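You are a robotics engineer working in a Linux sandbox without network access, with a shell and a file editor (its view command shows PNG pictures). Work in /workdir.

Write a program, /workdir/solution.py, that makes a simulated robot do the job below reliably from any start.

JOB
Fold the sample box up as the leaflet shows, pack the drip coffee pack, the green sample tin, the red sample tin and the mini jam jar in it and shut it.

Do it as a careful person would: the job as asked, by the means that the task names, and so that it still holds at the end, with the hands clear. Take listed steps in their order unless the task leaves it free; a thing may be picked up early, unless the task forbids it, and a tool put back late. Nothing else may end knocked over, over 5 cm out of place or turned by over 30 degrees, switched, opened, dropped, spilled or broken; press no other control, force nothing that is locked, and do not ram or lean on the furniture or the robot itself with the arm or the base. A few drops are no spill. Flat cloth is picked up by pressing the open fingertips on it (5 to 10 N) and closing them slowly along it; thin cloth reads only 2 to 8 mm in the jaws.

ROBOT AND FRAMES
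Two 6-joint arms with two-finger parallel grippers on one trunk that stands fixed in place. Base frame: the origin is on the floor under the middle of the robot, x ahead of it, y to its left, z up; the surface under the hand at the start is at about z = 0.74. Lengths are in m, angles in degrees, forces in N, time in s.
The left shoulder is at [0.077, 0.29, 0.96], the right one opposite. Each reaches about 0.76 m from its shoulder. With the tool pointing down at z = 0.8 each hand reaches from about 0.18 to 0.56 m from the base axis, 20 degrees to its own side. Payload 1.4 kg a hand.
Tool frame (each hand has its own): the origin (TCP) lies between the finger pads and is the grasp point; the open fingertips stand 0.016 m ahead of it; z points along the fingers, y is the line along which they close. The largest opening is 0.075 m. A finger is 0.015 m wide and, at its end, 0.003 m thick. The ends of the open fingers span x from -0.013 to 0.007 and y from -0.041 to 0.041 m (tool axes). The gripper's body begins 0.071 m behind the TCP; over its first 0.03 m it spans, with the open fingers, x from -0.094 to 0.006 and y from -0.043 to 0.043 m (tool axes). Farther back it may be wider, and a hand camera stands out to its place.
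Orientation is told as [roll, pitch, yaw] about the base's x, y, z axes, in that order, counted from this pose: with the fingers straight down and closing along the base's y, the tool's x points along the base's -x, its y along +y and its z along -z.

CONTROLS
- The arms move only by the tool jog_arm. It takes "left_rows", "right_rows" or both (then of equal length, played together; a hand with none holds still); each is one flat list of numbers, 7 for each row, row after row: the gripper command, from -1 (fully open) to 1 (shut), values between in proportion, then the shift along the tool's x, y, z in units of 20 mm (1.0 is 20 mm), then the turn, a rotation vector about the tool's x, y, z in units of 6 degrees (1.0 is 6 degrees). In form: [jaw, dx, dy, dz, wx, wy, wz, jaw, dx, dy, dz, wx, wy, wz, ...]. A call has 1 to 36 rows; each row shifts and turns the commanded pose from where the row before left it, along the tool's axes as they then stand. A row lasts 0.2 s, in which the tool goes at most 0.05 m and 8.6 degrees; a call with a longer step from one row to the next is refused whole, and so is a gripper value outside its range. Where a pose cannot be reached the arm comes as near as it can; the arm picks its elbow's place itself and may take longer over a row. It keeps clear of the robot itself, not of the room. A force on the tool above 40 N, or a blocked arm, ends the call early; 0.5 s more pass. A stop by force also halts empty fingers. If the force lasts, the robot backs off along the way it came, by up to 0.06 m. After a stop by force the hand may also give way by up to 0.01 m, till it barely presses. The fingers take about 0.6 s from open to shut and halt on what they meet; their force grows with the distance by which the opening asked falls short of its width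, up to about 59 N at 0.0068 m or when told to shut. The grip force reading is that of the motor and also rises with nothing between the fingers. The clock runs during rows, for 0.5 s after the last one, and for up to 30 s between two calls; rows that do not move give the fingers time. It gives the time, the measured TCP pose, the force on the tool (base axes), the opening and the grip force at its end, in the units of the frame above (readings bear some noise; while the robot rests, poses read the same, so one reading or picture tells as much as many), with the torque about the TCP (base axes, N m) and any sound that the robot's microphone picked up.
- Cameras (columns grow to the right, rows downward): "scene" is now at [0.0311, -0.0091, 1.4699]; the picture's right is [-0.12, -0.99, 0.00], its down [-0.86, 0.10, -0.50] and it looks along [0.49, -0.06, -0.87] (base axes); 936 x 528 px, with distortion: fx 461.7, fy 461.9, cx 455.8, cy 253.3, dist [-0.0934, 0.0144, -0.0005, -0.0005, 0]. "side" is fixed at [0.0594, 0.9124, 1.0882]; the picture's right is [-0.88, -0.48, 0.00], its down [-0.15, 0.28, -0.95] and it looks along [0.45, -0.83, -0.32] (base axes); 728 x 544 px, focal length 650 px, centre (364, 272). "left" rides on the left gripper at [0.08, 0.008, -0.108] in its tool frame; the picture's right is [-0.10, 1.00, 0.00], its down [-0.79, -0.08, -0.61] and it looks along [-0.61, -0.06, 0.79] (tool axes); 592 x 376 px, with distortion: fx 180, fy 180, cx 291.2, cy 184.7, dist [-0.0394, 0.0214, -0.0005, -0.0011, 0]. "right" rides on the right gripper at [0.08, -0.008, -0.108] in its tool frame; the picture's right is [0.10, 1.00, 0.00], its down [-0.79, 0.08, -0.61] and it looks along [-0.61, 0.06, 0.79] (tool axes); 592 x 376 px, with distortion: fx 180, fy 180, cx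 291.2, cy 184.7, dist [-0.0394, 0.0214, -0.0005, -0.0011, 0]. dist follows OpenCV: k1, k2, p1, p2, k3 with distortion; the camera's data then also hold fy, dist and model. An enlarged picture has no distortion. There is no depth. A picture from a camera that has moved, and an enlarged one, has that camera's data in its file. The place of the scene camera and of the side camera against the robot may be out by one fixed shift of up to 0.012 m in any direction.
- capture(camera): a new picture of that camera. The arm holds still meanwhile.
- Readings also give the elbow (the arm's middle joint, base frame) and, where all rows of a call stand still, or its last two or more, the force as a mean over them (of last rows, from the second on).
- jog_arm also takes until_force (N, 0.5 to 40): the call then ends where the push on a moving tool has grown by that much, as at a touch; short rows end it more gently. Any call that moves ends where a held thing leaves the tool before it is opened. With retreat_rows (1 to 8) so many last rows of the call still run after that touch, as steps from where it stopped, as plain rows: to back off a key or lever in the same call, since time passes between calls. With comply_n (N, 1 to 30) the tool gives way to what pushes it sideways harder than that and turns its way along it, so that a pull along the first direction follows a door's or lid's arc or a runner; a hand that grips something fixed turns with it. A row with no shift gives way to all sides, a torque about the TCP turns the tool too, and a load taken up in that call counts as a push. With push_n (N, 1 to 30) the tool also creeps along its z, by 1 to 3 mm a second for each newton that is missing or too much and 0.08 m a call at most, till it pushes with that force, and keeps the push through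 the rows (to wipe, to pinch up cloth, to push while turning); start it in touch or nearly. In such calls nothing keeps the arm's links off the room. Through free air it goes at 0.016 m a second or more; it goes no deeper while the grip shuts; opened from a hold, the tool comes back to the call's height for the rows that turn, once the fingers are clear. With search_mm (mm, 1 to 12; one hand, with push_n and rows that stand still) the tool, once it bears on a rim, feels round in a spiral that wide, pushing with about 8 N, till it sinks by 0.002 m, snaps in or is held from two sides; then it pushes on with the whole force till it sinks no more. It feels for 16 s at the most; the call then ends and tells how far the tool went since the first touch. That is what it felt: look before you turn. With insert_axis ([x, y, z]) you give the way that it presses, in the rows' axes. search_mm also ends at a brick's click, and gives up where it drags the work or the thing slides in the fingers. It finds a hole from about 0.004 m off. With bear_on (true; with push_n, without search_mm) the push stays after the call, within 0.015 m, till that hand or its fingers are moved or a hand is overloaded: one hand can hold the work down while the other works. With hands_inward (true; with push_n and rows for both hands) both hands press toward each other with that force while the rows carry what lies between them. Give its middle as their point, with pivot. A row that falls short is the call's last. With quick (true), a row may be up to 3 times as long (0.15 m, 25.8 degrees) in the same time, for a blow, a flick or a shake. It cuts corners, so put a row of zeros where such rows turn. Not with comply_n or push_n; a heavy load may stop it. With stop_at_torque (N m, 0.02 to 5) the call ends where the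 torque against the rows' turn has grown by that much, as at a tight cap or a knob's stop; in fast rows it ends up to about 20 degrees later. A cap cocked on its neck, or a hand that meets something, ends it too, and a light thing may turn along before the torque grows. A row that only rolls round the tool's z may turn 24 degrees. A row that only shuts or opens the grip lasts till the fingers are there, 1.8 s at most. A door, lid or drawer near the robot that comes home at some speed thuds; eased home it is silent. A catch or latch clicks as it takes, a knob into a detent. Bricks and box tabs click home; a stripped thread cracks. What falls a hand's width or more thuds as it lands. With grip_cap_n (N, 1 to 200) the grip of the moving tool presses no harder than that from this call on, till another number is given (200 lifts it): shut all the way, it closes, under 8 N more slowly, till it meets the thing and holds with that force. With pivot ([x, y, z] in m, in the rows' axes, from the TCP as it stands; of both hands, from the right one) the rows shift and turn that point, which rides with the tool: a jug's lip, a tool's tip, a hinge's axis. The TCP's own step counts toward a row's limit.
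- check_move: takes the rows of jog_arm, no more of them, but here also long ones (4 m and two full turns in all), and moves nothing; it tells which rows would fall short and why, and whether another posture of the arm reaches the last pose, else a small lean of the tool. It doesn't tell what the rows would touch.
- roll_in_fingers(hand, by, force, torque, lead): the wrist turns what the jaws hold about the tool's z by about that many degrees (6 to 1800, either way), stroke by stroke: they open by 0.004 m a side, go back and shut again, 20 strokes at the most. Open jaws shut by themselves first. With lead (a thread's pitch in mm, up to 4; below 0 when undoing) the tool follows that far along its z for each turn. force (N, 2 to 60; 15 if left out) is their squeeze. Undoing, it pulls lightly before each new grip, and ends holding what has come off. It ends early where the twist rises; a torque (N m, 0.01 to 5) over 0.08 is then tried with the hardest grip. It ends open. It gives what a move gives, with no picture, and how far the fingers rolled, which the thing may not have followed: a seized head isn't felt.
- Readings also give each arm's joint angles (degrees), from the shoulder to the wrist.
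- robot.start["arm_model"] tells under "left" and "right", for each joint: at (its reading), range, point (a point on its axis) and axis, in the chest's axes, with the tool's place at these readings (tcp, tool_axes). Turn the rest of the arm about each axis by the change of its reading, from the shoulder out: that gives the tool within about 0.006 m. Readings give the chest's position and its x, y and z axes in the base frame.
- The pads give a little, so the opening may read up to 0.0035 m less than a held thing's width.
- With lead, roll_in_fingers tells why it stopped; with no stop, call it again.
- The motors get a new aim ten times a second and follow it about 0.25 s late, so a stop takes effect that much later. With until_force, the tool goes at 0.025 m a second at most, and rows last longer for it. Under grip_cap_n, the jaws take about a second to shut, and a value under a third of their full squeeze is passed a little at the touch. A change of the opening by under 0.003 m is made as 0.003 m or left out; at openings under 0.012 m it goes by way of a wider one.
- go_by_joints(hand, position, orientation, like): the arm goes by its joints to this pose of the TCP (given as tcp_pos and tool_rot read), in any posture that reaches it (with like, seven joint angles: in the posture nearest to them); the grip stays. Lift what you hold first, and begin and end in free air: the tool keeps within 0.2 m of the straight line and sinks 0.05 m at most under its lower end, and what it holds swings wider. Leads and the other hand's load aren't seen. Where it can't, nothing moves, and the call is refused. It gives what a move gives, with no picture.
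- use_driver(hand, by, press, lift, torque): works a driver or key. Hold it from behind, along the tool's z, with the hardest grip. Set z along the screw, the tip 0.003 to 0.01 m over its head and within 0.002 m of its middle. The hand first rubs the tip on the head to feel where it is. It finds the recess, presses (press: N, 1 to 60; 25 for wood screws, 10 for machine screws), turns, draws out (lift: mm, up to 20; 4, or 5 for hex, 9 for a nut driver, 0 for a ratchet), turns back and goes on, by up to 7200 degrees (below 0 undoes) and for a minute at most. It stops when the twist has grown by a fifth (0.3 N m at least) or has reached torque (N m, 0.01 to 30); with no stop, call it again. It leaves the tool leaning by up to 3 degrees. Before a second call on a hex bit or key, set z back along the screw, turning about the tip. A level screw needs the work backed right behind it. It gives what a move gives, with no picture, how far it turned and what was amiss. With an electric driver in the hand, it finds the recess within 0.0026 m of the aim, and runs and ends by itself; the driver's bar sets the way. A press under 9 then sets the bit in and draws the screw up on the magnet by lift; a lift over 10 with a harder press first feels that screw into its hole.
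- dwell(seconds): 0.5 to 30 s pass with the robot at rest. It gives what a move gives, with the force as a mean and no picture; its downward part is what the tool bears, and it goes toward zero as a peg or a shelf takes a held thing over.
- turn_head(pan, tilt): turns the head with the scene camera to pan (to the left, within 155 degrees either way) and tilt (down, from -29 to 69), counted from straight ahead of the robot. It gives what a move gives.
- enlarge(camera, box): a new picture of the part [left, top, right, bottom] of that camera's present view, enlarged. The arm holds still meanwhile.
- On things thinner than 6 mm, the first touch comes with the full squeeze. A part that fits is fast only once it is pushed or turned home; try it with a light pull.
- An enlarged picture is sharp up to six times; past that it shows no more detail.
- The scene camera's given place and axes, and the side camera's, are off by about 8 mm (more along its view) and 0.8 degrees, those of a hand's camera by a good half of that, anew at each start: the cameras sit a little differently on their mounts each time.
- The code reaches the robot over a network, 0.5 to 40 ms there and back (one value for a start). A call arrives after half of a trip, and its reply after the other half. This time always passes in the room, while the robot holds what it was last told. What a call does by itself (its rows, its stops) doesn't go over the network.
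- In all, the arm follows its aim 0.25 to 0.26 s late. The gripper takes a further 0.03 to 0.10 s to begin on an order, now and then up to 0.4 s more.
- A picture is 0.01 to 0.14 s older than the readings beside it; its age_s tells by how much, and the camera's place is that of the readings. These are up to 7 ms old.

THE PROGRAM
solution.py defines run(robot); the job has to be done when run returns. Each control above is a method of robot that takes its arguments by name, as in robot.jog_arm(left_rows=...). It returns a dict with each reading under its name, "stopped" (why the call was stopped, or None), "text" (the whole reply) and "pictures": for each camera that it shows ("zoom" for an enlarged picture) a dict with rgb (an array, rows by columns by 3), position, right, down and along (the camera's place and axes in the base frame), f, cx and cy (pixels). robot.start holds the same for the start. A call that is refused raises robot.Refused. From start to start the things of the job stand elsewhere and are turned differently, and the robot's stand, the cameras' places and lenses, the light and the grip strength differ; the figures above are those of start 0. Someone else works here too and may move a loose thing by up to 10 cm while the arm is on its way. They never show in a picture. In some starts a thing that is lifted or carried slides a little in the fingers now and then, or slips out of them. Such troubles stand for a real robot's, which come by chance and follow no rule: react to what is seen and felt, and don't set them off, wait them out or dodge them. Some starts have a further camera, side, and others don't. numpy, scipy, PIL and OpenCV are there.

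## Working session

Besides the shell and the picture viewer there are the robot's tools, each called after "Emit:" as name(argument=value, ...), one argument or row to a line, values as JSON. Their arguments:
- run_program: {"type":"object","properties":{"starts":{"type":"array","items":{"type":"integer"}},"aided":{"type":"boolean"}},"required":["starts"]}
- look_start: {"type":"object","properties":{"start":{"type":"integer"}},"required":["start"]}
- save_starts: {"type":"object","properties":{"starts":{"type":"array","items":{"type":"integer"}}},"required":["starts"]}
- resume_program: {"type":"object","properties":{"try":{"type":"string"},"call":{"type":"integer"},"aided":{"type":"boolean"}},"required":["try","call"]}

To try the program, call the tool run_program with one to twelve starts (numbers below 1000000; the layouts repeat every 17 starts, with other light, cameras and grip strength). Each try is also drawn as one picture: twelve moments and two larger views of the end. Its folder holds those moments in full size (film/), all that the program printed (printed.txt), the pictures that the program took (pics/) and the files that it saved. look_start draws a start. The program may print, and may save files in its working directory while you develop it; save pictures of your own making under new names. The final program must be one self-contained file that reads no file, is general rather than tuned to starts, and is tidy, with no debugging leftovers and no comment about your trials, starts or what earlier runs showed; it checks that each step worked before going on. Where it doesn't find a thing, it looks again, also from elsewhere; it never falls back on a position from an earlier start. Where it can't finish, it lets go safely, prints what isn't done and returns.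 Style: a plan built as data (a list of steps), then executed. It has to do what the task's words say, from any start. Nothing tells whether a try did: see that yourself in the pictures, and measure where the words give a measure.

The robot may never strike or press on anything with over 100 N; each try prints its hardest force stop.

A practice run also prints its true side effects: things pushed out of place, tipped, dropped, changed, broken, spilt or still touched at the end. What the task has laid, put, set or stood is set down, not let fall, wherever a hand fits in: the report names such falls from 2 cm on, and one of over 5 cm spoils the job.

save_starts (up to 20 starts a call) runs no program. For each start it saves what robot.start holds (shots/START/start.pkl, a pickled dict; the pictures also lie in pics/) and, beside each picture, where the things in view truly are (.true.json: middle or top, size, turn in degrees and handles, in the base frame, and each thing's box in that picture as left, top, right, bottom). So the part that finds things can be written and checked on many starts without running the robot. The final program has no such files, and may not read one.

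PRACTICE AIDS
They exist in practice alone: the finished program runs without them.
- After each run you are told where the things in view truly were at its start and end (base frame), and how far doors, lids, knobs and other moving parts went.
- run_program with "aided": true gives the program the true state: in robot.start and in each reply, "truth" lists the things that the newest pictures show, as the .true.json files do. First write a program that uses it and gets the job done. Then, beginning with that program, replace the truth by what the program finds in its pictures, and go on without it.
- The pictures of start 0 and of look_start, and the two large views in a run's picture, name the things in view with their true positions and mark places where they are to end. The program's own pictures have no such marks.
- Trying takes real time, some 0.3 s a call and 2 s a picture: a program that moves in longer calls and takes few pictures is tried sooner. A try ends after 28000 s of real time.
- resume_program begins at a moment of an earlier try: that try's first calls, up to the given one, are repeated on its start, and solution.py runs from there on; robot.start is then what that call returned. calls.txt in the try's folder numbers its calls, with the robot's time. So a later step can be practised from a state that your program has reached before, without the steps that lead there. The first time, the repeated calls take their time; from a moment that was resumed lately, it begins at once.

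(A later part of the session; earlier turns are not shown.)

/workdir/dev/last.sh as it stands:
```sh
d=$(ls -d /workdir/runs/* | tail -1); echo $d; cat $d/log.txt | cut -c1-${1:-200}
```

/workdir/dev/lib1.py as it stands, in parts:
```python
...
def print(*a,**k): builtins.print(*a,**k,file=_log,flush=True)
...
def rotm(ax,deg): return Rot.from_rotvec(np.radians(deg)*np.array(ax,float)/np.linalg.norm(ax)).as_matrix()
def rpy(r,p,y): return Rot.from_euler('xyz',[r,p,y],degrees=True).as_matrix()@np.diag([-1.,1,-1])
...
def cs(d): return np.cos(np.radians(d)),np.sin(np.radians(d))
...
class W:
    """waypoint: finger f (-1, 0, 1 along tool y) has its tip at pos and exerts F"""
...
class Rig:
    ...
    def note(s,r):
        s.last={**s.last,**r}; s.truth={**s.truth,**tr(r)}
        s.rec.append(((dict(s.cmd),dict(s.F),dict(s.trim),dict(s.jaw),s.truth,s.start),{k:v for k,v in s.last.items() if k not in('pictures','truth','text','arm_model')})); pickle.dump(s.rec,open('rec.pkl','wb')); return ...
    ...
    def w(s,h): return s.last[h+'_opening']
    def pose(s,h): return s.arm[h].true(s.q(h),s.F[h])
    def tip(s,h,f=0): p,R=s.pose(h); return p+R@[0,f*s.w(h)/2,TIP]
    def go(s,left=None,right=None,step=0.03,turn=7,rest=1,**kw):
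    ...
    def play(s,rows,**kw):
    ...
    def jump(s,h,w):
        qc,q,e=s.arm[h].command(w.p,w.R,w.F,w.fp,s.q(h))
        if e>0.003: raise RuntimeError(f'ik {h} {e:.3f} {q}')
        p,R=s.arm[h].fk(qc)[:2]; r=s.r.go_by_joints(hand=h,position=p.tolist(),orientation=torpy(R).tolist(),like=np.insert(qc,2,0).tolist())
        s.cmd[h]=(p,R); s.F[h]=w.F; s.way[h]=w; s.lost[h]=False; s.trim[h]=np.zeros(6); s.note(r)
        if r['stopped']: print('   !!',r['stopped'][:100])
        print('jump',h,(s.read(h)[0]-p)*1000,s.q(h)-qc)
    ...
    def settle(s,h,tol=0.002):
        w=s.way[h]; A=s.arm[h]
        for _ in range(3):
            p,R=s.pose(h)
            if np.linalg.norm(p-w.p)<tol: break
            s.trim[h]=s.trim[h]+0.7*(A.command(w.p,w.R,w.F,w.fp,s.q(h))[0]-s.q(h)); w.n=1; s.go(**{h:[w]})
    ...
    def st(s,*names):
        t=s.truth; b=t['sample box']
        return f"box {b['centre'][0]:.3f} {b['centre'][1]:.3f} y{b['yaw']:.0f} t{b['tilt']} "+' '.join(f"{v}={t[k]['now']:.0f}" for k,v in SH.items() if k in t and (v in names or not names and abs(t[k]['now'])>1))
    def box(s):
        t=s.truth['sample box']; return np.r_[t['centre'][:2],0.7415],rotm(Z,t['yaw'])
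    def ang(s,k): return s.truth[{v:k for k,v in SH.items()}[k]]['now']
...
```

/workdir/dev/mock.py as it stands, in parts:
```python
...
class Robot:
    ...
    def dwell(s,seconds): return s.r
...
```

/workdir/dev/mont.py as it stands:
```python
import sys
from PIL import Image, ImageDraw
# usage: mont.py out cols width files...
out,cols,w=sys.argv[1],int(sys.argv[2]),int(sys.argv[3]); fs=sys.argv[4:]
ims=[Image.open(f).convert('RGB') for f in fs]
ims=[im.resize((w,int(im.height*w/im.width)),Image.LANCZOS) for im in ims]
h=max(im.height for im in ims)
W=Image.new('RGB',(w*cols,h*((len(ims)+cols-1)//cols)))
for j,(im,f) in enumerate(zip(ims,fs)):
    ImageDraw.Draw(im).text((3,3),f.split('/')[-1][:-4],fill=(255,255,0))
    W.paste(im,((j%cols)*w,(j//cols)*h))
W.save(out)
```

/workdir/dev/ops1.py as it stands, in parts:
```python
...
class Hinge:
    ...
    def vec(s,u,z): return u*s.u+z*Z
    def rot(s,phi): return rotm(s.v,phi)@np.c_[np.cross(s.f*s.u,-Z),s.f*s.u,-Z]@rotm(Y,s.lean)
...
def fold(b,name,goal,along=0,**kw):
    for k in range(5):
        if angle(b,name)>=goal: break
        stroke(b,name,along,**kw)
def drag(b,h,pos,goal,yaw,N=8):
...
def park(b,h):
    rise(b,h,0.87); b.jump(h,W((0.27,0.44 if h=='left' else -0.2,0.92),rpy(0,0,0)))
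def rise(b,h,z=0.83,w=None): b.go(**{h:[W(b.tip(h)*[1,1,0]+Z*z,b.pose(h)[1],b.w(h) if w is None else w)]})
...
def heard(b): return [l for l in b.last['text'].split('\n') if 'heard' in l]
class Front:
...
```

```bash
cd /workdir; sed -n '/^def run/,$p' runs/050_start12/solution.py; cat runs/050_start12/log.txt | cut -c1-200; sed -n '/^def run/,$p' runs/049_start12/solution.py; cat runs/049_start12/log.txt | cut -c1-200
```

```text
def run(robot):
    b=Rig(robot,'/workdir/runs/021_start12/cal.pkl'); h='right'; H=Hinge(b,'F',0.01); c,Rb=b.box()
    def rep(t): print(t,H.of(b.tip(h,-1)),H.of(b.tip('left')),round(b.w(h)*1000,1),b.last[h+'_grasp_force'],b.last['left_wrist_force'],[round(b.ang(k),1) for k in ('F','T','I','L','R')],[l for l in b.last['text'].split('\n') if 'click' in l or 'sound' in l])
    rep('start'); R=Rb@rotm(X,-42)@rpy(0,0,90); P=c+Rb@[-0.06,-0.072,0.0555]-R@[-0.01,0,-0.001]
    b.note(b.r.dwell(seconds=6)); rep('dwell')
    for w in (0.016,0.021,0.027,0.021,0.016,0.0125):
        b.grip(h,w,5); rep(f'w {w}')
    b.go(left=[W(P,R,0,F=-38*Z,n=2)],step=0.015); rep(38)
    b.grip(h,0,10,grip_cap_n=4); rep('cap4')
    b.note(b.r.dwell(seconds=6)); rep('dwell')
    b.zoom('scene',c-0.075*Y+0.02*Z,0.11)
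resumed /workdir/runs/049_start12/rec.pkl (0.0, 10)
start [0.2 7.6] [-7.6 51.4] 12.0 0.8 [-0.7, 1.3, 33.5] [89.9, 69.7, 108.0, 88.3, 88.3] []
dwell [0.2 7.6] [-7.7 51.7] 12.0 1.2 [-0.6, 0.0, 32.4] [89.8, 69.8, 107.8, 88.3, 88.3] []
w 0.016 [2.2 7.7] [-7.7 51.7] 16.0 0.1 [0.1, 0.0, 31.8] [89.7, 70.2, 107.4, 88.3, 88.3] []
w 0.021 [4.5 7.7] [-7.7 51.7] 20.8 0.1 [0.5, 0.6, 33.1] [89.7, 70.3, 107.2, 88.3, 88.3] []
w 0.027 [9.4 7.9] [-7.7 51.7] 26.8 0.1 [-0.6, 0.0, 33.0] [89.7, 70.1, 107.4, 88.3, 88.3] []
w 0.021 [4.1 7.7] [-7.7 51.7] 20.8 0.2 [-0.2, -0.3, 32.8] [89.7, 70.4, 107.0, 88.3, 88.3] []
w 0.016 [1.1 7.6] [-7.7 51.7] 16.0 0.1 [-0.6, 0.3, 33.2] [89.7, 70.4, 106.9, 88.3, 88.4] []
w 0.0125 [0.2 9.2] [-7.7 51.7] 12.8 0.1 [-0.2, -0.7, 32.3] [89.7, 70.5, 106.8, 88.3, 88.4] []
   !! row 1 (row 1: the arm would meet the robot's body; short by 0.007 m and 2.0 degrees)
38 [0.2 9.2] [-14.9  42.7] 12.8 0.1 [2.6, -0.9, 35.0] [89.7, 70.5, 106.8, 88.3, 88.4] []
cap4 [-0.1  8.4] [-15.3  42.2] 9.6 7.8 [1.4, -0.2, 33.4] [90.1, 76.7, 103.6, 88.6, 88.7] []
dwell [-0.1  8.4] [-15.7  41.8] 9.6 6.9 [2.0, -0.9, 33.6] [90.1, 80.6, 99.9, 88.8, 88.8] ['heard: click, click']
def run(robot):
    b=Rig(robot,'/workdir/runs/021_start12/cal.pkl'); h='right'; H=Hinge(b,'F',0.01); c,Rb=b.box()
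    def rep(t): print(t,H.of(b.tip(h,-1)),H.of(b.tip('left')),round(b.w(h)*1000,1),b.last[h+'_grasp_force'],b.last['left_wrist_force'],b.st('F','T','I','L','R','LFe','RFe'),[l for l in b.last['text'].split('\n') if 'click' in l or 'sound' in l])
    rep('start'); 
    for x,yaw,lx,ly in [(-0.06,90,0,42)]:
        R=Rb@rotm(Y,lx)@rotm(X,-ly)@rpy(0,0,yaw); P=c+Rb@[x,-0.072,0.0555]-R@[-0.01,0,-0.001]; Q=P+0.006*X
        if 'every' in check(b,'left',[W(c+Rb@[-0.03,0.08,0.14],R,0),W(Q+0.015*Z+0.06*Y,R,0),W(Q+0.015*Z,R,0),W(Q,R,0,F=-10*Z),W(Q,R,0,F=-30*Z)]): break
    print(x,yaw,lx,ly)
    b.go(left=[W(c+Rb@[-0.03,0.08,0.14],R,0),W(P+0.015*Z+0.06*Y,R,0),W(P+0.008*Z,R,0)]); b.settle('left',0.003); rep('over'); b.zoom('side',c-0.05*Y+0.03*Z,0.11)
    for N in (4,10,16,22,26,30,34):
        ok=b.go(left=[W(P,R,0,F=-N*Z,n=2)],step=0.015); rep(f'down {N}')
        if not ok and 'held' not in str(b.last['stopped']): break
    b.zoom('side',c-0.05*Y+0.03*Z,0.11)
    b.grip(h,0,4); rep('pinch')
    b.go(left=[W(P+0.008*Z,R,0),W(P+0.015*Z+0.05*Y,R,0)]); rep('up'); b.grip(h,0.04,4); rep('open')
resumed /workdir/runs/048_start12/rec.pkl (0.0, 0)
start [-0.7  8. ] [-87.7 162.4] 12.4 3.2 [-5.9, 2.1, -1.8] box 0.339 0.166 y1 t0 L=88 R=88 LFe=90 RFe=90 F=90 T=55 I=121 []
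-0.06 90 0 42
over [-0.8  8. ] [ 1.9 72.1] 12.2 3.2 [-0.4, 0.4, 0.1] box 0.339 0.167 y1 t0 L=88 R=88 LFe=90 RFe=90 F=90 T=55 I=121 []
down 4 [-0.2  8. ] [-2.  59.3] 12.4 3.7 [-2.5, 0.9, 5.1] box 0.339 0.166 y1 t0 L=88 R=88 LFe=90 RFe=90 F=90 T=55 I=120 []
down 10 [-0.3  8. ] [-2.3 58.8] 12.2 2.7 [-1.0, 0.5, 11.4] box 0.339 0.166 y1 t0 L=88 R=88 LFe=90 RFe=90 F=90 T=56 I=120 []
   !! stopped in row 3 (right hand): the held thing left the tool; the commanded pose is now the measured 
down 16 [-0.3  8. ] [-1.  61.2] 12.0 2.0 [0.3, -0.7, 0.5] box 0.339 0.166 y1 t0 L=88 R=88 LFe=90 RFe=90 F=90 T=57 I=119 []
down 22 [-0.1  8. ] [-7.3 52.2] 12.0 1.3 [-0.8, 0.9, 23.5] box 0.339 0.166 y1 t0 L=88 R=88 LFe=90 RFe=90 F=90 T=63 I=114 []
down 26 [0.2 7.6] [-7.1 51.9] 12.0 1.1 [1.0, 0.1, 24.9] box 0.338 0.166 y1 t0 L=88 R=88 LFe=90 RFe=90 F=90 T=67 I=111 []
down 30 [0.  7.6] [-6.4 51.7] 12.0 0.9 [-0.5, 1.2, 28.3] box 0.338 0.166 y2 t0 L=88 R=88 LFe=90 RFe=90 F=90 T=70 I=108 []
down 34 [0.  7.6] [-6.4 51.4] 12.0 0.5 [-2.2, 0.6, 33.6] box 0.338 0.166 y2 t0 L=88 R=88 LFe=90 RFe=90 F=90 T=70 I=108 []
pinch [-0.9  7.6] [-6.9 51.3] 8.6 58.3 [0.4, 0.5, 33.9] box 0.338 0.166 y2 t0 L=88 R=88 LFe=90 RFe=90 F=90 T=70 I=110 []
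up [-6.3  8.3] [-53.  69.] 8.4 57.8 [-0.3, -0.1, 0.1] box 0.332 0.173 y3 t0 L=88 R=88 LFe=90 RFe=90 F=90 T=69 I=111 []
open [10.2  9.4] [-53.  69.] 39.6 1.2 [0.2, -0.9, -0.8] box 0.334 0.158 y2 t0 L=87 R=87 LFe=89 RFe=90 F=87 T=42 I=96 []
```

```bash
cd /workdir; cat > /tmp/body.py <<'E'
def run(robot):
    b=Rig(robot,'/workdir/runs/021_start12/cal.pkl')
    s=Front(b); h,H=s.h,s.H; H.lean=-15; f=H.f
    def at(z,psi,w,n=1,Fz=0): return W(H.at(0.003,z),H.rot(-psi),w,f,H.vec(0,-Fz),n=n)
    def rep(t): s.rep(t); print('     ',[round(b.ang(k),1) for k in ('F','T','I')],b.last[h+'_wrist_force'])
    b.go(**{h:[at(0.014,-4,0.03,3)]}); rep('open')
    for cap in (5,):
        b.go(**{h:[at(0.014,-4,0.014,2),at(0.014,-4,0.0,3)]},grip_cap_n=cap,rest=8); rep(f'shut {cap}')
    b.note(b.r.dwell(seconds=3)); rep('dwell')
    for cap in (9,14):
        if heard(b): break
        b.go(**{h:[at(0.014,-4,0.0,3)]},grip_cap_n=cap,rest=4); rep(f'shut {cap}')
    for Fz in (5,10,15):
        if heard(b): break
        b.go(**{h:[at(0.012,-4,0.0,3,Fz)]},grip_cap_n=cap,rest=4); rep(f'down {Fz}')
    b.go(**{h:[at(0.012,-4,0.0,3,0)]},grip_cap_n=5,rest=8); rep(f'light')
    b.note(b.r.dwell(seconds=3)); rep('dwell')
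    b.go(**{h:[at(0.008,-4,0.013,3)]}); rep('open')
    b.go(**{h:[at(0.008,-4,0.03,3)]}); rep('open')
E
cat dev/lib1.py dev/ops1.py /tmp/body.py > solution.py
```

```text
(no output)
```

Emit:
resume_program(
  try="066_start12",
  call=177,
  aided=true,
)

```text
start 12: the program ran to its end; ended at 322 s after 12 calls; force stops 0; side effects: sb box is still touched; picture: runs/068_start12/film.png
truly, at the start (base frame, m): sample box middle [0.353, 0.104, 0.741], turned 1.0 degrees; drip coffee pack middle [0.291, -0.306, 0.754], turned -16.0 degrees; sample box inside top [0.353, 0.105, 0.743], turned 1.0 degrees; sample tin middle [0.35, -0.15, 0.754], turned 6.0 degrees; sample tin middle [0.428, -0.322, 0.754], turned -27.0 degrees; mini jam jar middle [0.236, -0.138, 0.757], turned -81.0 degrees; sample box left front ear middle [0.244, -0.004, 0.741], turned to -0.0 degrees (shut 90.0, open 0.0); sample box left side middle [0.242, 0.101, 0.741], turned to 0.0 degrees (shut 90.0, open 0.0); sample box front wall middle [0.356, -0.001, 0.741], turned to -0.0 degrees (shut 90.0, open 0.0); sample box wall top middle [0.356, -0.029, 0.741], turned to -0.0 degrees (shut 90.0, open 0.0); sample box inner wall middle [0.357, -0.057, 0.741], turned to -0.0 degrees (shut 90.0, open 0.0); sample box left back ear middle [0.24, 0.205, 0.741], turned to 0.0 degrees (shut 90.0, open 0.0); sample box back wall middle [0.351, 0.208, 0.741], turned to -0.0 degrees (shut 90.0, open 0.0); sample box right front ear middle [0.467, 0.001, 0.741], turned to -0.0 degrees (shut 90.0, open 0.0); sample box right side middle [0.465, 0.106, 0.741], turned to 0.0 degrees (shut 90.0, open 0.0); sample box right back ear middle [0.463, 0.21, 0.741], turned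 to 0.0 degrees (shut 90.0, open 0.0)
truly, at the end (base frame, m): sample box middle [0.401, 0.173, 0.741], turned 1.0 degrees; drip coffee pack middle [0.291, -0.306, 0.754], turned -16.0 degrees; sample box inside top [0.401, 0.175, 0.743], turned 1.0 degrees; sample tin middle [0.35, -0.15, 0.754], turned 6.0 degrees; sample tin middle [0.428, -0.322, 0.754], turned -27.0 degrees; mini jam jar middle [0.236, -0.138, 0.757], turned -81.0 degrees; sample box left front ear middle [0.345, 0.096, 0.767], turned to 89.6 degrees (shut 90.0, open 0.0); sample box inner wall middle [0.402, 0.101, 0.768], turned to 101.2 degrees (shut 90.0, open 0.0); sample box front wall middle [0.402, 0.094, 0.767], turned to 89.6 degrees (shut 90.0, open 0.0); sample box wall top middle [0.402, 0.098, 0.792], turned to 77.7 degrees (shut 90.0, open 0.0); sample box back wall middle [0.398, 0.278, 0.741], turned to 0.0 degrees (shut 90.0, open 0.0); sample box left side middle [0.313, 0.171, 0.767], turned to 88.6 degrees (shut 90.0, open 0.0); sample box right back ear middle [0.461, 0.265, 0.767], turned to 60.3 degrees (shut 90.0, open 0.0); sample box right side middle [0.488, 0.176, 0.767], turned to 88.6 degrees (shut 90.0, open 0.0); sample box left back ear middle [0.337, 0.259, 0.767], turned to 66.4 degrees (shut 90.0, open 0.0); sample box lid middle [0.396, 0.377, 0.741], turned to -0.0 degrees (shut 90.0, open 0.0)
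truly, parts that move: sample box left front ear turns from 90 (shut) to 0 (open) degrees: -0 at the start, -0 to 90 on the way, 89.6 at the end; sample box left side turns from 90 (shut) to 0 (open) degrees: 0 at the start, 0 to 88.7 on the way, 88.6 at the end; sample box front wall turns from 90 (shut) to 0 (open) degrees: -0 at the start, -0 to 90.4 on the way, 89.6 at the end; sample box wall top turns from 90 (shut) to 0 (open) degrees: -0 at the start, -0 to 77.7 on the way, 77.7 at the end; sample box inner wall turns from 90 (shut) to 0 (open) degrees: -0 at the start, -0 to 110.7 on the way, 101.2 at the end; sample box left back ear turns from 90 (shut) to 0 (open) degrees: 0 at the start, 0 to 66.5 on the way, 66.4 at the end; sample box back wall turns from 90 (shut) to 0 (open) degrees: -0 at the start, -0 to -0 on the way, 0 at the end; sample box right front ear turns from 90 (shut) to 0 (open) degrees: -0 at the start, -0 to -0 on the way, -0 at the end
```

```bash
cd /workdir; sh dev/last.sh 160 | grep -v "^jump" | head -50
```

```text
/workdir/runs/068_start12
resumed /workdir/runs/067_start12/rec.pkl (0.0, 0)
297 open [-26.  14.] [ 4. 15.] [1. 1.] 30 0  t0 L=88 R=88 LFe=90 RFe=90 F=90 T=70 I=109 [0. 0.]
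      [89.8, 69.5, 109.1] [-5.1, -7.2, 0.6]
300 shut 5 [-7. 10.] [ 3. 10.] [-0. -4.] 10 10  t0 L=88 R=88 LFe=90 RFe=90 F=90 T=69 I=111 [0. 0.]
      [90.4, 69.3, 110.7] [0.4, 0.1, -0.9]
303 dwell [-7. 10.] [ 3. 10.] [-0. -4.] 10 9  t0 L=88 R=88 LFe=90 RFe=90 F=90 T=69 I=111 [0. 0.]
      [90.4, 69.4, 110.6] [0.3, 1.3, -0.4]
305 shut 9 [-7. 10.] [ 3. 10.] [-0. -4.] 10 9  t0 L=88 R=88 LFe=90 RFe=90 F=90 T=70 I=110 [0. 0.]
      [90.4, 69.5, 110.5] [-1.1, 0.5, -0.4]
307 shut 14 [-7. 10.] [ 3. 10.] [-0. -4.] 10 10  t0 L=88 R=88 LFe=90 RFe=90 F=90 T=70 I=110 [0. 0.]
      [90.4, 69.5, 110.5] [-0.5, 0.9, 0.3]
309 down 5 [-8.  9.] [ 2. 10.] [-1. -2.] 10 11  t0 L=88 R=88 LFe=90 RFe=90 F=90 T=70 I=110 [0. 0.]
      [90.4, 69.7, 110.3] [1.3, 3.6, 4.8]
311 down 10 [-8.  9.] [ 1. 10.] [-2. -2.] 9 12  t0 L=88 R=88 LFe=90 RFe=90 F=90 T=70 I=110 [0. 0.]
      [90.4, 70.3, 109.8] [-2.1, -0.9, 7.7]
313 down 15 [-9.  9.] [1. 9.] [-2. -3.] 9 11  t0 L=88 R=88 LFe=90 RFe=90 F=90 T=73 I=107 [0. 0.]
      [90.4, 73.0, 107.2] [0.0, 0.1, 12.0]
316 light [-7.  9.] [3. 9.] [-0. -3.] 10 8  t0 L=89 R=89 LFe=90 RFe=90 F=90 T=76 I=104 [0. 0.]
      [90.4, 76.5, 103.8] [-2.5, -4.1, 0.3]
319 dwell [-7.  9.] [ 3. 10.] [-0. -2.] 10 7  t0 L=89 R=89 LFe=90 RFe=90 F=90 T=76 I=104 [0. 0.]
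      [90.4, 76.5, 103.8] [-2.1, -2.7, 0.3]
321 open [-10.   9.] [ 2. 10.] [-1.  2.] 13 0  t0 L=89 R=89 LFe=90 RFe=90 F=90 T=78 I=101 [0. 0.]
      [89.6, 77.7, 101.2] [-2.1, -3.3, 0.9]
322 open [-27.   7.] [3. 9.] [-0.  1.] 30 0  t0 L=89 R=89 LFe=90 RFe=90 F=90 T=78 I=101 [0. 0.]
      [89.6, 77.7, 101.2] [-1.2, -2.4, -0.2]
```

```bash
cd /workdir; cat > /tmp/body.py <<'E'
def run(robot):
    b=Rig(robot,'/workdir/runs/021_start12/cal.pkl')
    s=Front(b); h,H=s.h,s.H; H.lean=-15; f=H.f
    def at(z,psi,w,n=1,Fz=0): return W(H.at(0.003,z),H.rot(-psi),w,f,H.vec(0,-Fz),n=n)
    def rep(t): s.rep(t); print('     ',[round(b.ang(k),1) for k in ('F','T','I')],b.last[h+'_wrist_force'])
    for cap in (5,12,20):
        b.go(**{h:[at(0.026,-2,0.025,3)]}); rep('open')
        b.go(**{h:[at(0.026,-2,0.014,2),at(0.026,-2,0.0,3)]},grip_cap_n=cap,rest=8); rep(f'shut {cap}')
        for z in (0.02,0.012,0.004):
            b.go(**{h:[at(z,-2,0.0,4,min(30,1.8*b.last[h+'_grasp_force']))]},grip_cap_n=cap,rest=2); rep(f'down {z}')
            if heard(b): break
        if heard(b): break
        b.go(**{h:[at(0.006,-2,0.0,3)]},grip_cap_n=cap); rep('relax')
    b.go(**{h:[at(0.008,-4,0.03,3)]}); rep('open')
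E
cat dev/lib1.py dev/ops1.py /tmp/body.py > solution.py; tail -3 runs/068_start12/calls.txt
```

```text
187 319.3 s dwell
188 320.6 s jog_arm
189 321.9 s jog_arm
```

Emit:
resume_program(
  try="068_start12",
  call=189,
  aided=true,
)

```text
start 12: the program ran to its end; ended at 330 s after 4 calls; force stops 0; side effects: sb box is still touched; picture: runs/069_start12/film.png
truly, at the start (base frame, m): sample box middle [0.353, 0.104, 0.741], turned 1.0 degrees; drip coffee pack middle [0.291, -0.306, 0.754], turned -16.0 degrees; sample box inside top [0.353, 0.105, 0.743], turned 1.0 degrees; sample tin middle [0.35, -0.15, 0.754], turned 6.0 degrees; sample tin middle [0.428, -0.322, 0.754], turned -27.0 degrees; mini jam jar middle [0.236, -0.138, 0.757], turned -81.0 degrees; sample box left front ear middle [0.244, -0.004, 0.741], turned to -0.0 degrees (shut 90.0, open 0.0); sample box left side middle [0.242, 0.101, 0.741], turned to 0.0 degrees (shut 90.0, open 0.0); sample box front wall middle [0.356, -0.001, 0.741], turned to -0.0 degrees (shut 90.0, open 0.0); sample box wall top middle [0.356, -0.029, 0.741], turned to -0.0 degrees (shut 90.0, open 0.0); sample box inner wall middle [0.357, -0.057, 0.741], turned to -0.0 degrees (shut 90.0, open 0.0); sample box left back ear middle [0.24, 0.205, 0.741], turned to 0.0 degrees (shut 90.0, open 0.0); sample box back wall middle [0.351, 0.208, 0.741], turned to -0.0 degrees (shut 90.0, open 0.0); sample box right front ear middle [0.467, 0.001, 0.741], turned to -0.0 degrees (shut 90.0, open 0.0); sample box right side middle [0.465, 0.106, 0.741], turned to 0.0 degrees (shut 90.0, open 0.0); sample box right back ear middle [0.463, 0.21, 0.741], turned to 0.0 degrees (shut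 90.0, open 0.0)
truly, at the end (base frame, m): sample box middle [0.401, 0.173, 0.741], turned 1.0 degrees; drip coffee pack middle [0.291, -0.306, 0.754], turned -16.0 degrees; sample box inside top [0.401, 0.175, 0.743], turned 1.0 degrees; sample tin middle [0.35, -0.15, 0.754], turned 6.0 degrees; sample tin middle [0.428, -0.322, 0.754], turned -27.0 degrees; mini jam jar middle [0.236, -0.138, 0.757], turned -81.0 degrees; sample box left front ear middle [0.345, 0.096, 0.767], turned to 89.6 degrees (shut 90.0, open 0.0); sample box front wall middle [0.403, 0.094, 0.767], turned to 89.5 degrees (shut 90.0, open 0.0); sample box inner wall middle [0.402, 0.101, 0.768], turned to 99.5 degrees (shut 90.0, open 0.0); sample box wall top middle [0.402, 0.097, 0.792], turned to 79.6 degrees (shut 90.0, open 0.0); sample box back wall middle [0.398, 0.278, 0.741], turned to 0.0 degrees (shut 90.0, open 0.0); sample box right back ear middle [0.461, 0.265, 0.767], turned to 60.3 degrees (shut 90.0, open 0.0); sample box right side middle [0.488, 0.176, 0.767], turned to 88.8 degrees (shut 90.0, open 0.0); sample box left side middle [0.314, 0.171, 0.767], turned to 88.8 degrees (shut 90.0, open 0.0); sample box left back ear middle [0.337, 0.259, 0.767], turned to 66.4 degrees (shut 90.0, open 0.0); sample box lid middle [0.396, 0.377, 0.741], turned to -0.0 degrees (shut 90.0, open 0.0)
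truly, parts that move: sample box left front ear turns from 90 (shut) to 0 (open) degrees: -0 at the start, -0 to 90 on the way, 89.6 at the end; sample box left side turns from 90 (shut) to 0 (open) degrees: 0 at the start, 0 to 88.8 on the way, 88.8 at the end; sample box front wall turns from 90 (shut) to 0 (open) degrees: -0 at the start, -0 to 90.4 on the way, 89.5 at the end; sample box wall top turns from 90 (shut) to 0 (open) degrees: -0 at the start, -0 to 80.2 on the way, 79.6 at the end; sample box inner wall turns from 90 (shut) to 0 (open) degrees: -0 at the start, -0 to 110.7 on the way, 99.5 at the end; sample box left back ear turns from 90 (shut) to 0 (open) degrees: 0 at the start, 0 to 66.5 on the way, 66.4 at the end; sample box back wall turns from 90 (shut) to 0 (open) degrees: -0 at the start, -0 to -0 on the way, 0 at the end; sample box right front ear turns from 90 (shut) to 0 (open) degrees: -0 at the start, -0 to -0 on the way, -0 at the end
```

```bash
cd /workdir; sh dev/last.sh 160 | grep -v "^jump" | head -50
```

```text
/workdir/runs/069_start12
resumed /workdir/runs/068_start12/rec.pkl (0.0, 12)
323 open [-22.  23.] [ 2. 24.] [-1. -2.] 24 0  t0 L=89 R=89 LFe=90 RFe=90 F=90 T=78 I=101 [0. 0.]
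      [89.6, 77.8, 101.2] [1.0, 2.5, -0.2]
326 shut 5 [-8. 23.] [ 1. 24.] [-2. -2.] 9 10  t0 L=89 R=89 LFe=90 RFe=90 F=90 T=77 I=103 [0. 0.]
      [90.1, 77.2, 103.1] [1.1, 0.6, -0.9]
   !! click, click
329 down 0.02 [-10.   9.] [-0.  9.] [ -3. -11.] 10 6  t0 L=89 R=89 LFe=90 RFe=90 F=90 T=80 I=100 [0. 0.] heard: click, click
      [90.0, 80.2, 100.2] [0.1, 0.6, 10.7]
330 open [-20.   8.] [ 9. 10.] [6. 2.] 30 0  t0 L=89 R=89 LFe=90 RFe=90 F=90 T=80 I=100 [0. 0.]
      [89.5, 79.6, 99.5] [-3.3, -4.8, 0.0]
```

```bash
cd /workdir; cat > /tmp/body.py <<'E'
def run(robot):
    b=Rig(robot,'/workdir/runs/021_start12/cal.pkl')
    b.play({'right':[[0.2,0,0,0,0,0,0]]},grip_cap_n=200)
    rise(b,'right',0.83); park(b,'right')
    b.go(left=[W(b.tip('left'),b.pose('left')[1],b.w('left'))]); rise(b,'left',0.84)
    b.jump('left',W((0.4,0.39,0.85),rpy(0,0,0))); b.cap('left'); b.cap('scene'); print(b.st())
    for n in ('RW','LW','Fl'):
        b.lost['left']=True
        fold(b,n,72,hold=5); rise(b,'left',0.84)
    park(b,'left'); b.cap('scene'); print(b.st())
E
cat dev/lib1.py dev/ops1.py /tmp/body.py > solution.py; tail -1 runs/069_start12/calls.txt
```

```text
193 329.9 s jog_arm
```

Emit:
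resume_program(
  try="069_start12",
  call=193,
  aided=true,
)

```text
start 12: the program ran to its end; ended at 488 s after 93 calls; force stops 0; side effects: none; picture: runs/070_start12/film.png
truly, at the start (base frame, m): sample box middle [0.353, 0.104, 0.741], turned 1.0 degrees; drip coffee pack middle [0.291, -0.306, 0.754], turned -16.0 degrees; sample box inside top [0.353, 0.105, 0.743], turned 1.0 degrees; sample tin middle [0.35, -0.15, 0.754], turned 6.0 degrees; sample tin middle [0.428, -0.322, 0.754], turned -27.0 degrees; mini jam jar middle [0.236, -0.138, 0.757], turned -81.0 degrees; sample box left front ear middle [0.244, -0.004, 0.741], turned to -0.0 degrees (shut 90.0, open 0.0); sample box left side middle [0.242, 0.101, 0.741], turned to 0.0 degrees (shut 90.0, open 0.0); sample box front wall middle [0.356, -0.001, 0.741], turned to -0.0 degrees (shut 90.0, open 0.0); sample box wall top middle [0.356, -0.029, 0.741], turned to -0.0 degrees (shut 90.0, open 0.0); sample box inner wall middle [0.357, -0.057, 0.741], turned to -0.0 degrees (shut 90.0, open 0.0); sample box left back ear middle [0.24, 0.205, 0.741], turned to 0.0 degrees (shut 90.0, open 0.0); sample box back wall middle [0.351, 0.208, 0.741], turned to -0.0 degrees (shut 90.0, open 0.0); sample box right front ear middle [0.467, 0.001, 0.741], turned to -0.0 degrees (shut 90.0, open 0.0); sample box right side middle [0.465, 0.106, 0.741], turned to 0.0 degrees (shut 90.0, open 0.0); sample box right back ear middle [0.463, 0.21, 0.741], turned to 0.0 degrees (shut 90.0, open 0.0)
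truly, at the end (base frame, m): sample box middle [0.379, 0.163, 0.742], turned 11.0 degrees; drip coffee pack middle [0.291, -0.306, 0.754], turned -16.0 degrees; sample box inside top [0.379, 0.165, 0.743], turned 11.0 degrees; sample tin middle [0.35, -0.15, 0.754], turned 6.0 degrees; sample tin middle [0.428, -0.322, 0.754], turned -27.0 degrees; mini jam jar middle [0.236, -0.138, 0.757], turned -81.0 degrees; sample box lid flap middle [0.327, 0.436, 0.762], turned to 88.7 degrees (shut 90.0, open 0.0); sample box left lid wing middle [0.241, 0.347, 0.742], turned to 1.4 degrees (shut 90.0, open 0.0); sample box lid middle [0.341, 0.363, 0.741], turned to 0.0 degrees (shut 90.0, open 0.0); sample box right lid wing middle [0.423, 0.382, 0.761], turned to 83.2 degrees (shut 90.0, open 0.0); sample box left back ear middle [0.302, 0.237, 0.767], turned to 66.4 degrees (shut 90.0, open 0.0); sample box back wall middle [0.359, 0.265, 0.742], turned to -0.0 degrees (shut 90.0, open 0.0); sample box right back ear middle [0.424, 0.263, 0.767], turned to 60.3 degrees (shut 90.0, open 0.0); sample box left front ear middle [0.337, 0.078, 0.767], turned to 89.6 degrees (shut 90.0, open 0.0); sample box left side middle [0.294, 0.147, 0.767], turned to 88.8 degrees (shut 90.0, open 0.0); sample box wall top middle [0.393, 0.088, 0.792], turned to 79.6 degrees (shut 90.0, open 0.0)
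truly, parts that move: sample box left front ear turns from 90 (shut) to 0 (open) degrees: -0 at the start, -0 to 89.7 on the way, 89.6 at the end; sample box left side turns from 90 (shut) to 0 (open) degrees: 0 at the start, 0 to 88.8 on the way, 88.8 at the end; sample box front wall turns from 90 (shut) to 0 (open) degrees: -0 at the start, -0 to 90.1 on the way, 89.5 at the end; sample box wall top turns from 90 (shut) to 0 (open) degrees: -0 at the start, -0 to 80.2 on the way, 79.6 at the end; sample box inner wall turns from 90 (shut) to 0 (open) degrees: -0 at the start, -0 to 103.1 on the way, 99.5 at the end; sample box left back ear turns from 90 (shut) to 0 (open) degrees: 0 at the start, 0 to 66.4 on the way, 66.4 at the end; sample box back wall turns from 90 (shut) to 0 (open) degrees: -0 at the start, -0.1 to -0 on the way, -0 at the end; sample box right front ear turns from 90 (shut) to 0 (open) degrees: -0 at the start, -0 to 89.6 on the way, 89.6 at the end
```

```bash
cd /workdir; sh dev/last.sh 160 | grep -v "^jump" | head -70
```

```text
/workdir/runs/070_start12
resumed /workdir/runs/069_start12/rec.pkl (0.0, 4)
box 0.401 0.173 y1 t0 L=89 R=89 LFe=90 RFe=90 LBe=66 RBe=60 F=90 T=80 I=100
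347 RW press 28 [-29.4   2.3] [44.7 -1.2] 25 74.2 0.1 box 0.401 0.173 y1 t0 RW=0
348 shut 74 [-26.2   2. ] [42.6 -1. ] 24 68.8 4.8 box 0.401 0.174 y1 t0 RW=0
   !! stopped in row 13 (left hand): the arm was blocked (hand on something outside); the commanded pose i
352 roll 71 61 [-27.1   4.9] [14.  39.1] 2 53.4 0.1 box 0.402 0.174 y1 t0 RW=6
356 off [-34.6   7.8] [40.3 10.5] 2 75.0 0.1 box 0.401 0.173 y2 t0 RW=6
360 RW press 28 [-29.8   2.6] [44.8 -0.7] 25 74.6 0.0 box 0.401 0.173 y2 t0 RW=6
362 shut 73 [-27.8   1.5] [42.6 -1.2] 23 70.4 9.7 box 0.401 0.173 y2 t0 RW=7
   !! stopped in row 13 (left hand): the arm was blocked; the commanded pose is now the measured one
366 roll 79 58 [-24.4   5.5] [13.8 38.2] 4 50.2 0.0 box 0.397 0.171 y3 t0 RW=34
369 off [-31.6   9.7] [43.3 12.2] 1 75.0 0.1 box 0.396 0.171 y3 t0 RW=34
374 RW press 35 [-35.9   2.6] [39.1  3.7] 26 75.0 0.1 box 0.396 0.171 y3 t0 RW=34
376 shut 73 [-35.7   2.9] [37.9  4. ] 23 73.6 8.9 box 0.396 0.171 y3 t0 RW=34
   !! stopped in row 14 (left hand): the arm was blocked (hand on something outside); the commanded pose i
379 roll 115 40 [-32.2   7.6] [-7.6 28.4] 2 32.2 0.4 box 0.388 0.166 y8 t0 RW=79
383 off [-45.6   7.6] [29.4  8.3] 1 75.0 0.1 box 0.385 0.163 y9 t0 RW=61
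387 RW press 45 [-46.4   2.7] [27.4 14.6] 26 74.8 0.1 box 0.385 0.163 y9 t0 RW=61
389 shut 74 [-47.2   2.6] [20.5 12.8] 24 68.4 0.0 box 0.385 0.163 y9 t0 RW=70
393 roll 115 48 [-51.5   1.9] [-19.5  27.2] 23 40.8 0.0 box 0.385 0.163 y9 t0 RW=124
395 close 33 [-50.9   1.6] [-31.2  17.3] 24 25.2 0.0 box 0.385 0.163 y9 t0 RW=149
400 held [-50.8   1.6] [-31.1  17.3] 24 25.2 0.0 box 0.385 0.163 y9 t0 RW=149
404 off [-50.5   8.6] [23.5 20.7] -1 75.0 0.0 box 0.385 0.163 y9 t0 RW=86
411 LW press 28 [-22.9   2.2] [51.8 -0.2] 26 74.8 0.1 box 0.385 0.163 y9 t0 LW=0
412 shut 67 [-21.1   2.2] [44.4 -0.4] 21 65.6 12.6 box 0.384 0.163 y10 t0 LW=0
   !! row 1 (row 1: the arm would meet the robot's body; short by 0.006 m and 3.0 degrees)
413 roll 64 58 [-17.6   0.8] [48.   0.3] 20 65.6 12.8 box 0.384 0.163 y10 t0 LW=2
   !! row 10 (row 10: the arm would meet the robot's body; short by 0.01 m and 4.0 degrees)
416 off [-14.   -2.1] [59.3 13. ] 28 74.8 0.0 box 0.384 0.163 y10 t0 LW=2
   !! row 5 (row 5: the arm would meet the robot's body; short by 0.004 m and 1.0 degrees)
419 LW press 28 [-23.2   1. ] [51.5 -1.1] 24 74.8 0.2 box 0.384 0.163 y10 t0 LW=2
   !! row 1 (row 1: the arm would meet the robot's body; short by 0.011 m and 2.0 degrees)
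420 shut 67 [-22.3   1.3] [45.3 -1.1] 23 67.6 1.5 box 0.383 0.163 y10 t0 LW=2
   !! row 1 (row 1: the arm would meet the robot's body; short by 0.012 m and 3.0 degrees)
421 roll 66 58 [-20.9   0.9] [44.1 -1.1] 21 65.0 14.2 box 0.383 0.163 y10 t0 LW=2
   !! row 10 (row 10: the arm would meet the robot's body; short by 0.006 m and 3.0 degrees)
423 off [-17.1  -2. ] [56.5  9.7] 31 74.6 0.1 box 0.383 0.163 y10 t0 LW=2
   !! row 5 (row 5: the arm would meet the robot's body; short by 0.009 m and 2.0 degrees)
428 LW press 28 [-22.3   0.5] [52.2 -1.7] 28 74.6 0.0 box 0.383 0.163 y10 t0 LW=2
   !! row 1 (row 1: the arm would meet the robot's body; short by 0.009 m and 2.0 degrees)
428 shut 66 [-21.2   0.5] [49.6 -1.8] 24 70.8 7.6 box 0.382 0.163 y10 t0 LW=2
   !! row 1 (row 1: the arm would meet the robot's body; short by 0.015 m and 4.0 degrees)
429 roll 65 57 [-19.1   0.7] [45.7 -1.5] 23 64.8 19.3 box 0.381 0.163 y10 t0 LW=2
   !! row 10 (row 10: the arm would meet the robot's body; short by 0.006 m and 3.0 degrees)
432 off [-15.7  -1.3] [57.9 10.5] 28 74.6 0.0 box 0.382 0.163 y10 t0 LW=2
   !! row 5 (row 5: the arm would meet the robot's body; short by 0.007 m and 2.0 degrees)
435 LW press 28 [-23.2   1.4] [51.6 -0.6] 23 74.8 0.0 box 0.381 0.163 y10 t0 LW=2
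   !! row 1 (row 1: the arm would meet the robot's body; short by 0.01 m and 2.0 degrees)
436 shut 67 [-21.7   1.5] [44.7 -1. ] 18 66.4 16.4 box 0.381 0.163 y10 t0 LW=2
   !! row 1 (row 1: the arm would meet the robot's body; short by 0.011 m and 3.0 degrees)
437 roll 66 58 [-19.9   0.9] [46.3 -1.1] 21 66.2 16.0 box 0.381 0.163 y10 t0 LW=1
   !! row 10 (row 10: the arm would meet the robot's body; short by 0.008 m and 4.0 degrees)
440 off [-16.2  -1.8] [57.4 11.7] 28 74.8 0.1 box 0.381 0.163 y10 t0 LW=2
   !! row 5 (row 5: the arm would meet the robot's body; short by 0.009 m and 2.0 degrees)
443 LW press 28 [-21.7   1.2] [53.1 -0.5] 22 74.8 0.0 box 0.381 0.163 y10 t0 LW=2
   !! row 1 (row 1: the arm would meet the robot's body; short by 0.011 m and 2.0 degrees)
444 shut 66 [-20.2   1.4] [45.4 -0.8] 16 65.6 14.3 box 0.380 0.163 y10 t0 LW=2
   !! row 1 (row 1: the arm would meet the robot's body; short by 0.01 m and 2.0 degrees)
445 roll 64 57 [-18.9   1.2] [46.7 -0.7] 17 65.6 13.8 box 0.380 0.163 y10 t0 LW=2
   !! row 10 (row 10: the arm would meet the robot's body; short by 0.008 m and 4.0 degrees)
448 off [-16.6  -0.6] [56.7 13.1] 27 74.6 0.2 box 0.380 0.163 y10 t0 LW=2
   !! row 2 (row 2: the arm would meet the robot's body; short by 0.022 m and 5.0 degrees)
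455 Fl press 29 [-28.8   2.5] [46.   0.4] 26 74.8 0.0 box 0.379 0.161 y11 t0 Fl=0
457 shut 72 [-26.9   2.9] [44.3  0.9] 24 71.2 11.1 box 0.379 0.163 y11 t0 Fl=0
460 roll 71 59 [-26.3   5.7] [14.9 39.3] 23 53.2 0.0 box 0.379 0.163 y11 t0 Fl=24
462 off [-27.4  10.7] [47.4 15.9] -1 75.0 0.0 box 0.379 0.163 y11 t0 Fl=24
465 Fl press 32 [-31.5   2.2] [43.5  3.2] 24 75.0 0.1 box 0.379 0.163 y11 t0 Fl=24
472 shut 71 [-31.6   2.6] [40.2  3.2] 23 71.8 15.0 box 0.379 0.163 y11 t0 Fl=24
475 roll 102 45 [-30.4   5.3] [-0.8 29.3] 24 38.2 0.1 box 0.379 0.163 y11 t0 Fl=109
```

```bash
cd /workdir; tail -8 runs/070_start12/log.txt | cut -c1-200; ls runs/070_start12/pics | head -20; tail -2 runs/070_start12/calls.txt; python3 dev/mont.py m.png 2 640 $(ls runs/070_start12/pics/*.png | tail -3) runs/070_start12/film/11*.png
```

```text
465 Fl press 32 [-31.5   2.2] [43.5  3.2] 24 75.0 0.1 box 0.379 0.163 y11 t0 Fl=24
472 shut 71 [-31.6   2.6] [40.2  3.2] 23 71.8 15.0 box 0.379 0.163 y11 t0 Fl=24
475 roll 102 45 [-30.4   5.3] [-0.8 29.3] 24 38.2 0.1 box 0.379 0.163 y11 t0 Fl=109
477 close 23 [-30.5   5.7] [-19.  15.] 25 14.8 0.1 box 0.379 0.163 y11 t0 Fl=152
482 held [-30.6   5.7] [-19.1  14.9] 24 14.8 0.0 box 0.379 0.163 y11 t0 Fl=152
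485 off [-30.9   9.6] [43.7 14.9] -1 74.8 0.1 box 0.379 0.163 y11 t0 Fl=89
jump left [ 2.8  1.6 -1.2] [ 0.2  0.4 -0.3 -0.5  0.3  0.4]
box 0.379 0.163 y11 t0 L=89 R=89 LFe=90 RFe=90 LBe=66 RBe=60 F=90 T=80 I=100 Fl=89 LW=1 RW=83
245_left.json
245_left.png
246_scene.json
246_scene.png
336_scene.json
336_scene.png
285 488.4 s go_by_joints
286 488.4 s capture
```

View /workdir/m.png

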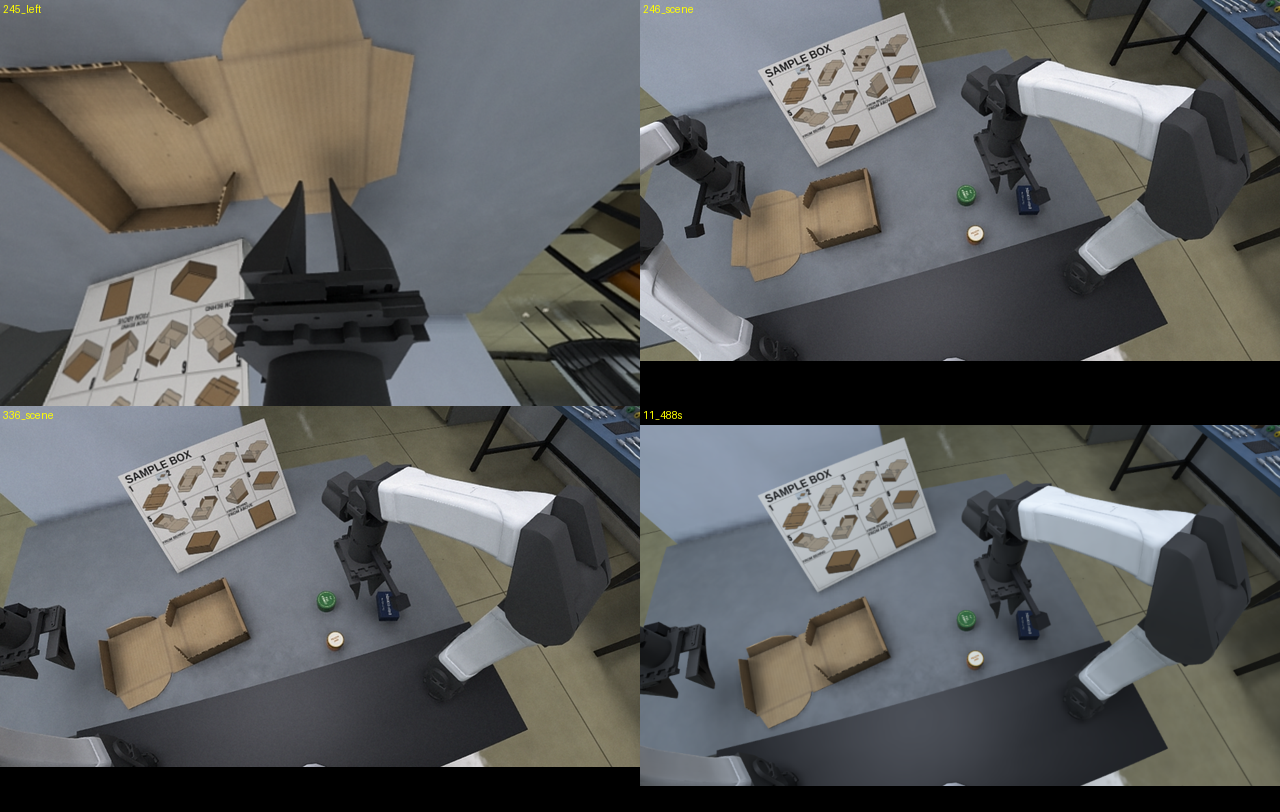

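```bash
cd /workdir; cat >> dev/ops1.py <<'E'
class Lid:
    def __init__(s,b):
        s.b=b; c,Rb=b.box(); s.o=c+Rb@[0,0.079,0]; s.u=Rb@Y; s.v=np.cross(s.u,Z); s.Rb=Rb; s.c=c
    def at(s,u,z,x=0): return s.o+u*s.u+z*Z+x*s.v
    def vec(s,u,z): return u*s.u+z*Z
    def of(s,p): return (1000*np.array([s.u,Z])@(p-s.o)).round()
    def rot(s,phi,lean=0): return rotm(s.v,phi)@s.Rb@rpy(0,lean,0)
    def rep(s,w=None):
        b=s.b; h='left'
        print(f'{b.last["time_s"]:.0f}',getattr(w,'tag',w),s.of(b.tip(h,1)),s.of(b.tip(h,-1)),s.of(b.tip(h,b.way[h].f))-s.of(b.way[h].tip),round(b.w(h)*1000),b.st('B','Lid','Fl','LW','RW','LBe','RBe','L','R')[4:],*heard(b))
    def hold(s):
        b=s.b; H=Hinge(b,'F',-0.0); H.lean=-12; at=lambda z,w,n=1,Fz=0:W(H.at(-0.003,z),H.rot(0),w,0,-Fz*Z,n=n)
        b.jump('right',at(0.1,0.04)); b.go(right=[at(0.07,0.04),at(0.012,0.04)]); b.settle('right',0.004)
        b.go(right=[at(0.012,0.014,2),at(0.012,0,3)],grip_cap_n=20,rest=5); b.go(right=[at(0.012,0,2,4)]); print('held',b.w('right'),b.st('F'))
        return lambda:b.go(right=[at(0.012,0.03,3),at(0.09,0.03)])
    def lift(s,top=50):
        b=s.b; h='left'; V=lambda d:np.array(cs(d))
        def w(t,z,o,n=1,F=0):
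            x=W(s.at(*(0.199*V(t)+z*V(t+90))),s.rot(t*0.85),o,0,s.vec(*(F*V(t+90))),n=n); x.tag=t; return x
        b.jump(h,w(0,0.09,0.04)); b.go(left=[w(0,0.06,0.04),w(0,0.018,0.04)]); b.settle(h,0.004)
        b.go(left=[w(0,0.018,0.012,2),w(0,0.018,0,3)],grip_cap_n=12,rest=5); s.rep('pinched')
        for t in np.arange(8,top+1,7): b.go(left=[w(t,0.018,0,F=1.2)],rest=0); s.rep(t)
        b.go(left=[w(t,0.018,0.05,3),w(t-8,0.03,0.05),w(t-18,0.06,0.05),w(t-20,0.09,0.05)]); s.rep('off')
E
cat > /tmp/body.py <<'E'
def run(robot):
    b=Rig(robot,'/workdir/runs/021_start12/cal.pkl')
    b.jump('left',W((0.39,0.2,0.87),rpy(0,0,-79))); b.cap('left')
    drag(b,'left',(0,0.0),(0.43,0.11),0,N=10)
    b.lost['left']=True; b.cap('scene')
    fold(b,'LW',72,hold=5); rise(b,'left',0.84); b.cap('scene'); print(b.st())
    s=Lid(b); s.hold(); s.lift(); b.cap('side')
E
cat dev/lib1.py dev/ops1.py /tmp/body.py > solution.py
```

```text
(no output)
```

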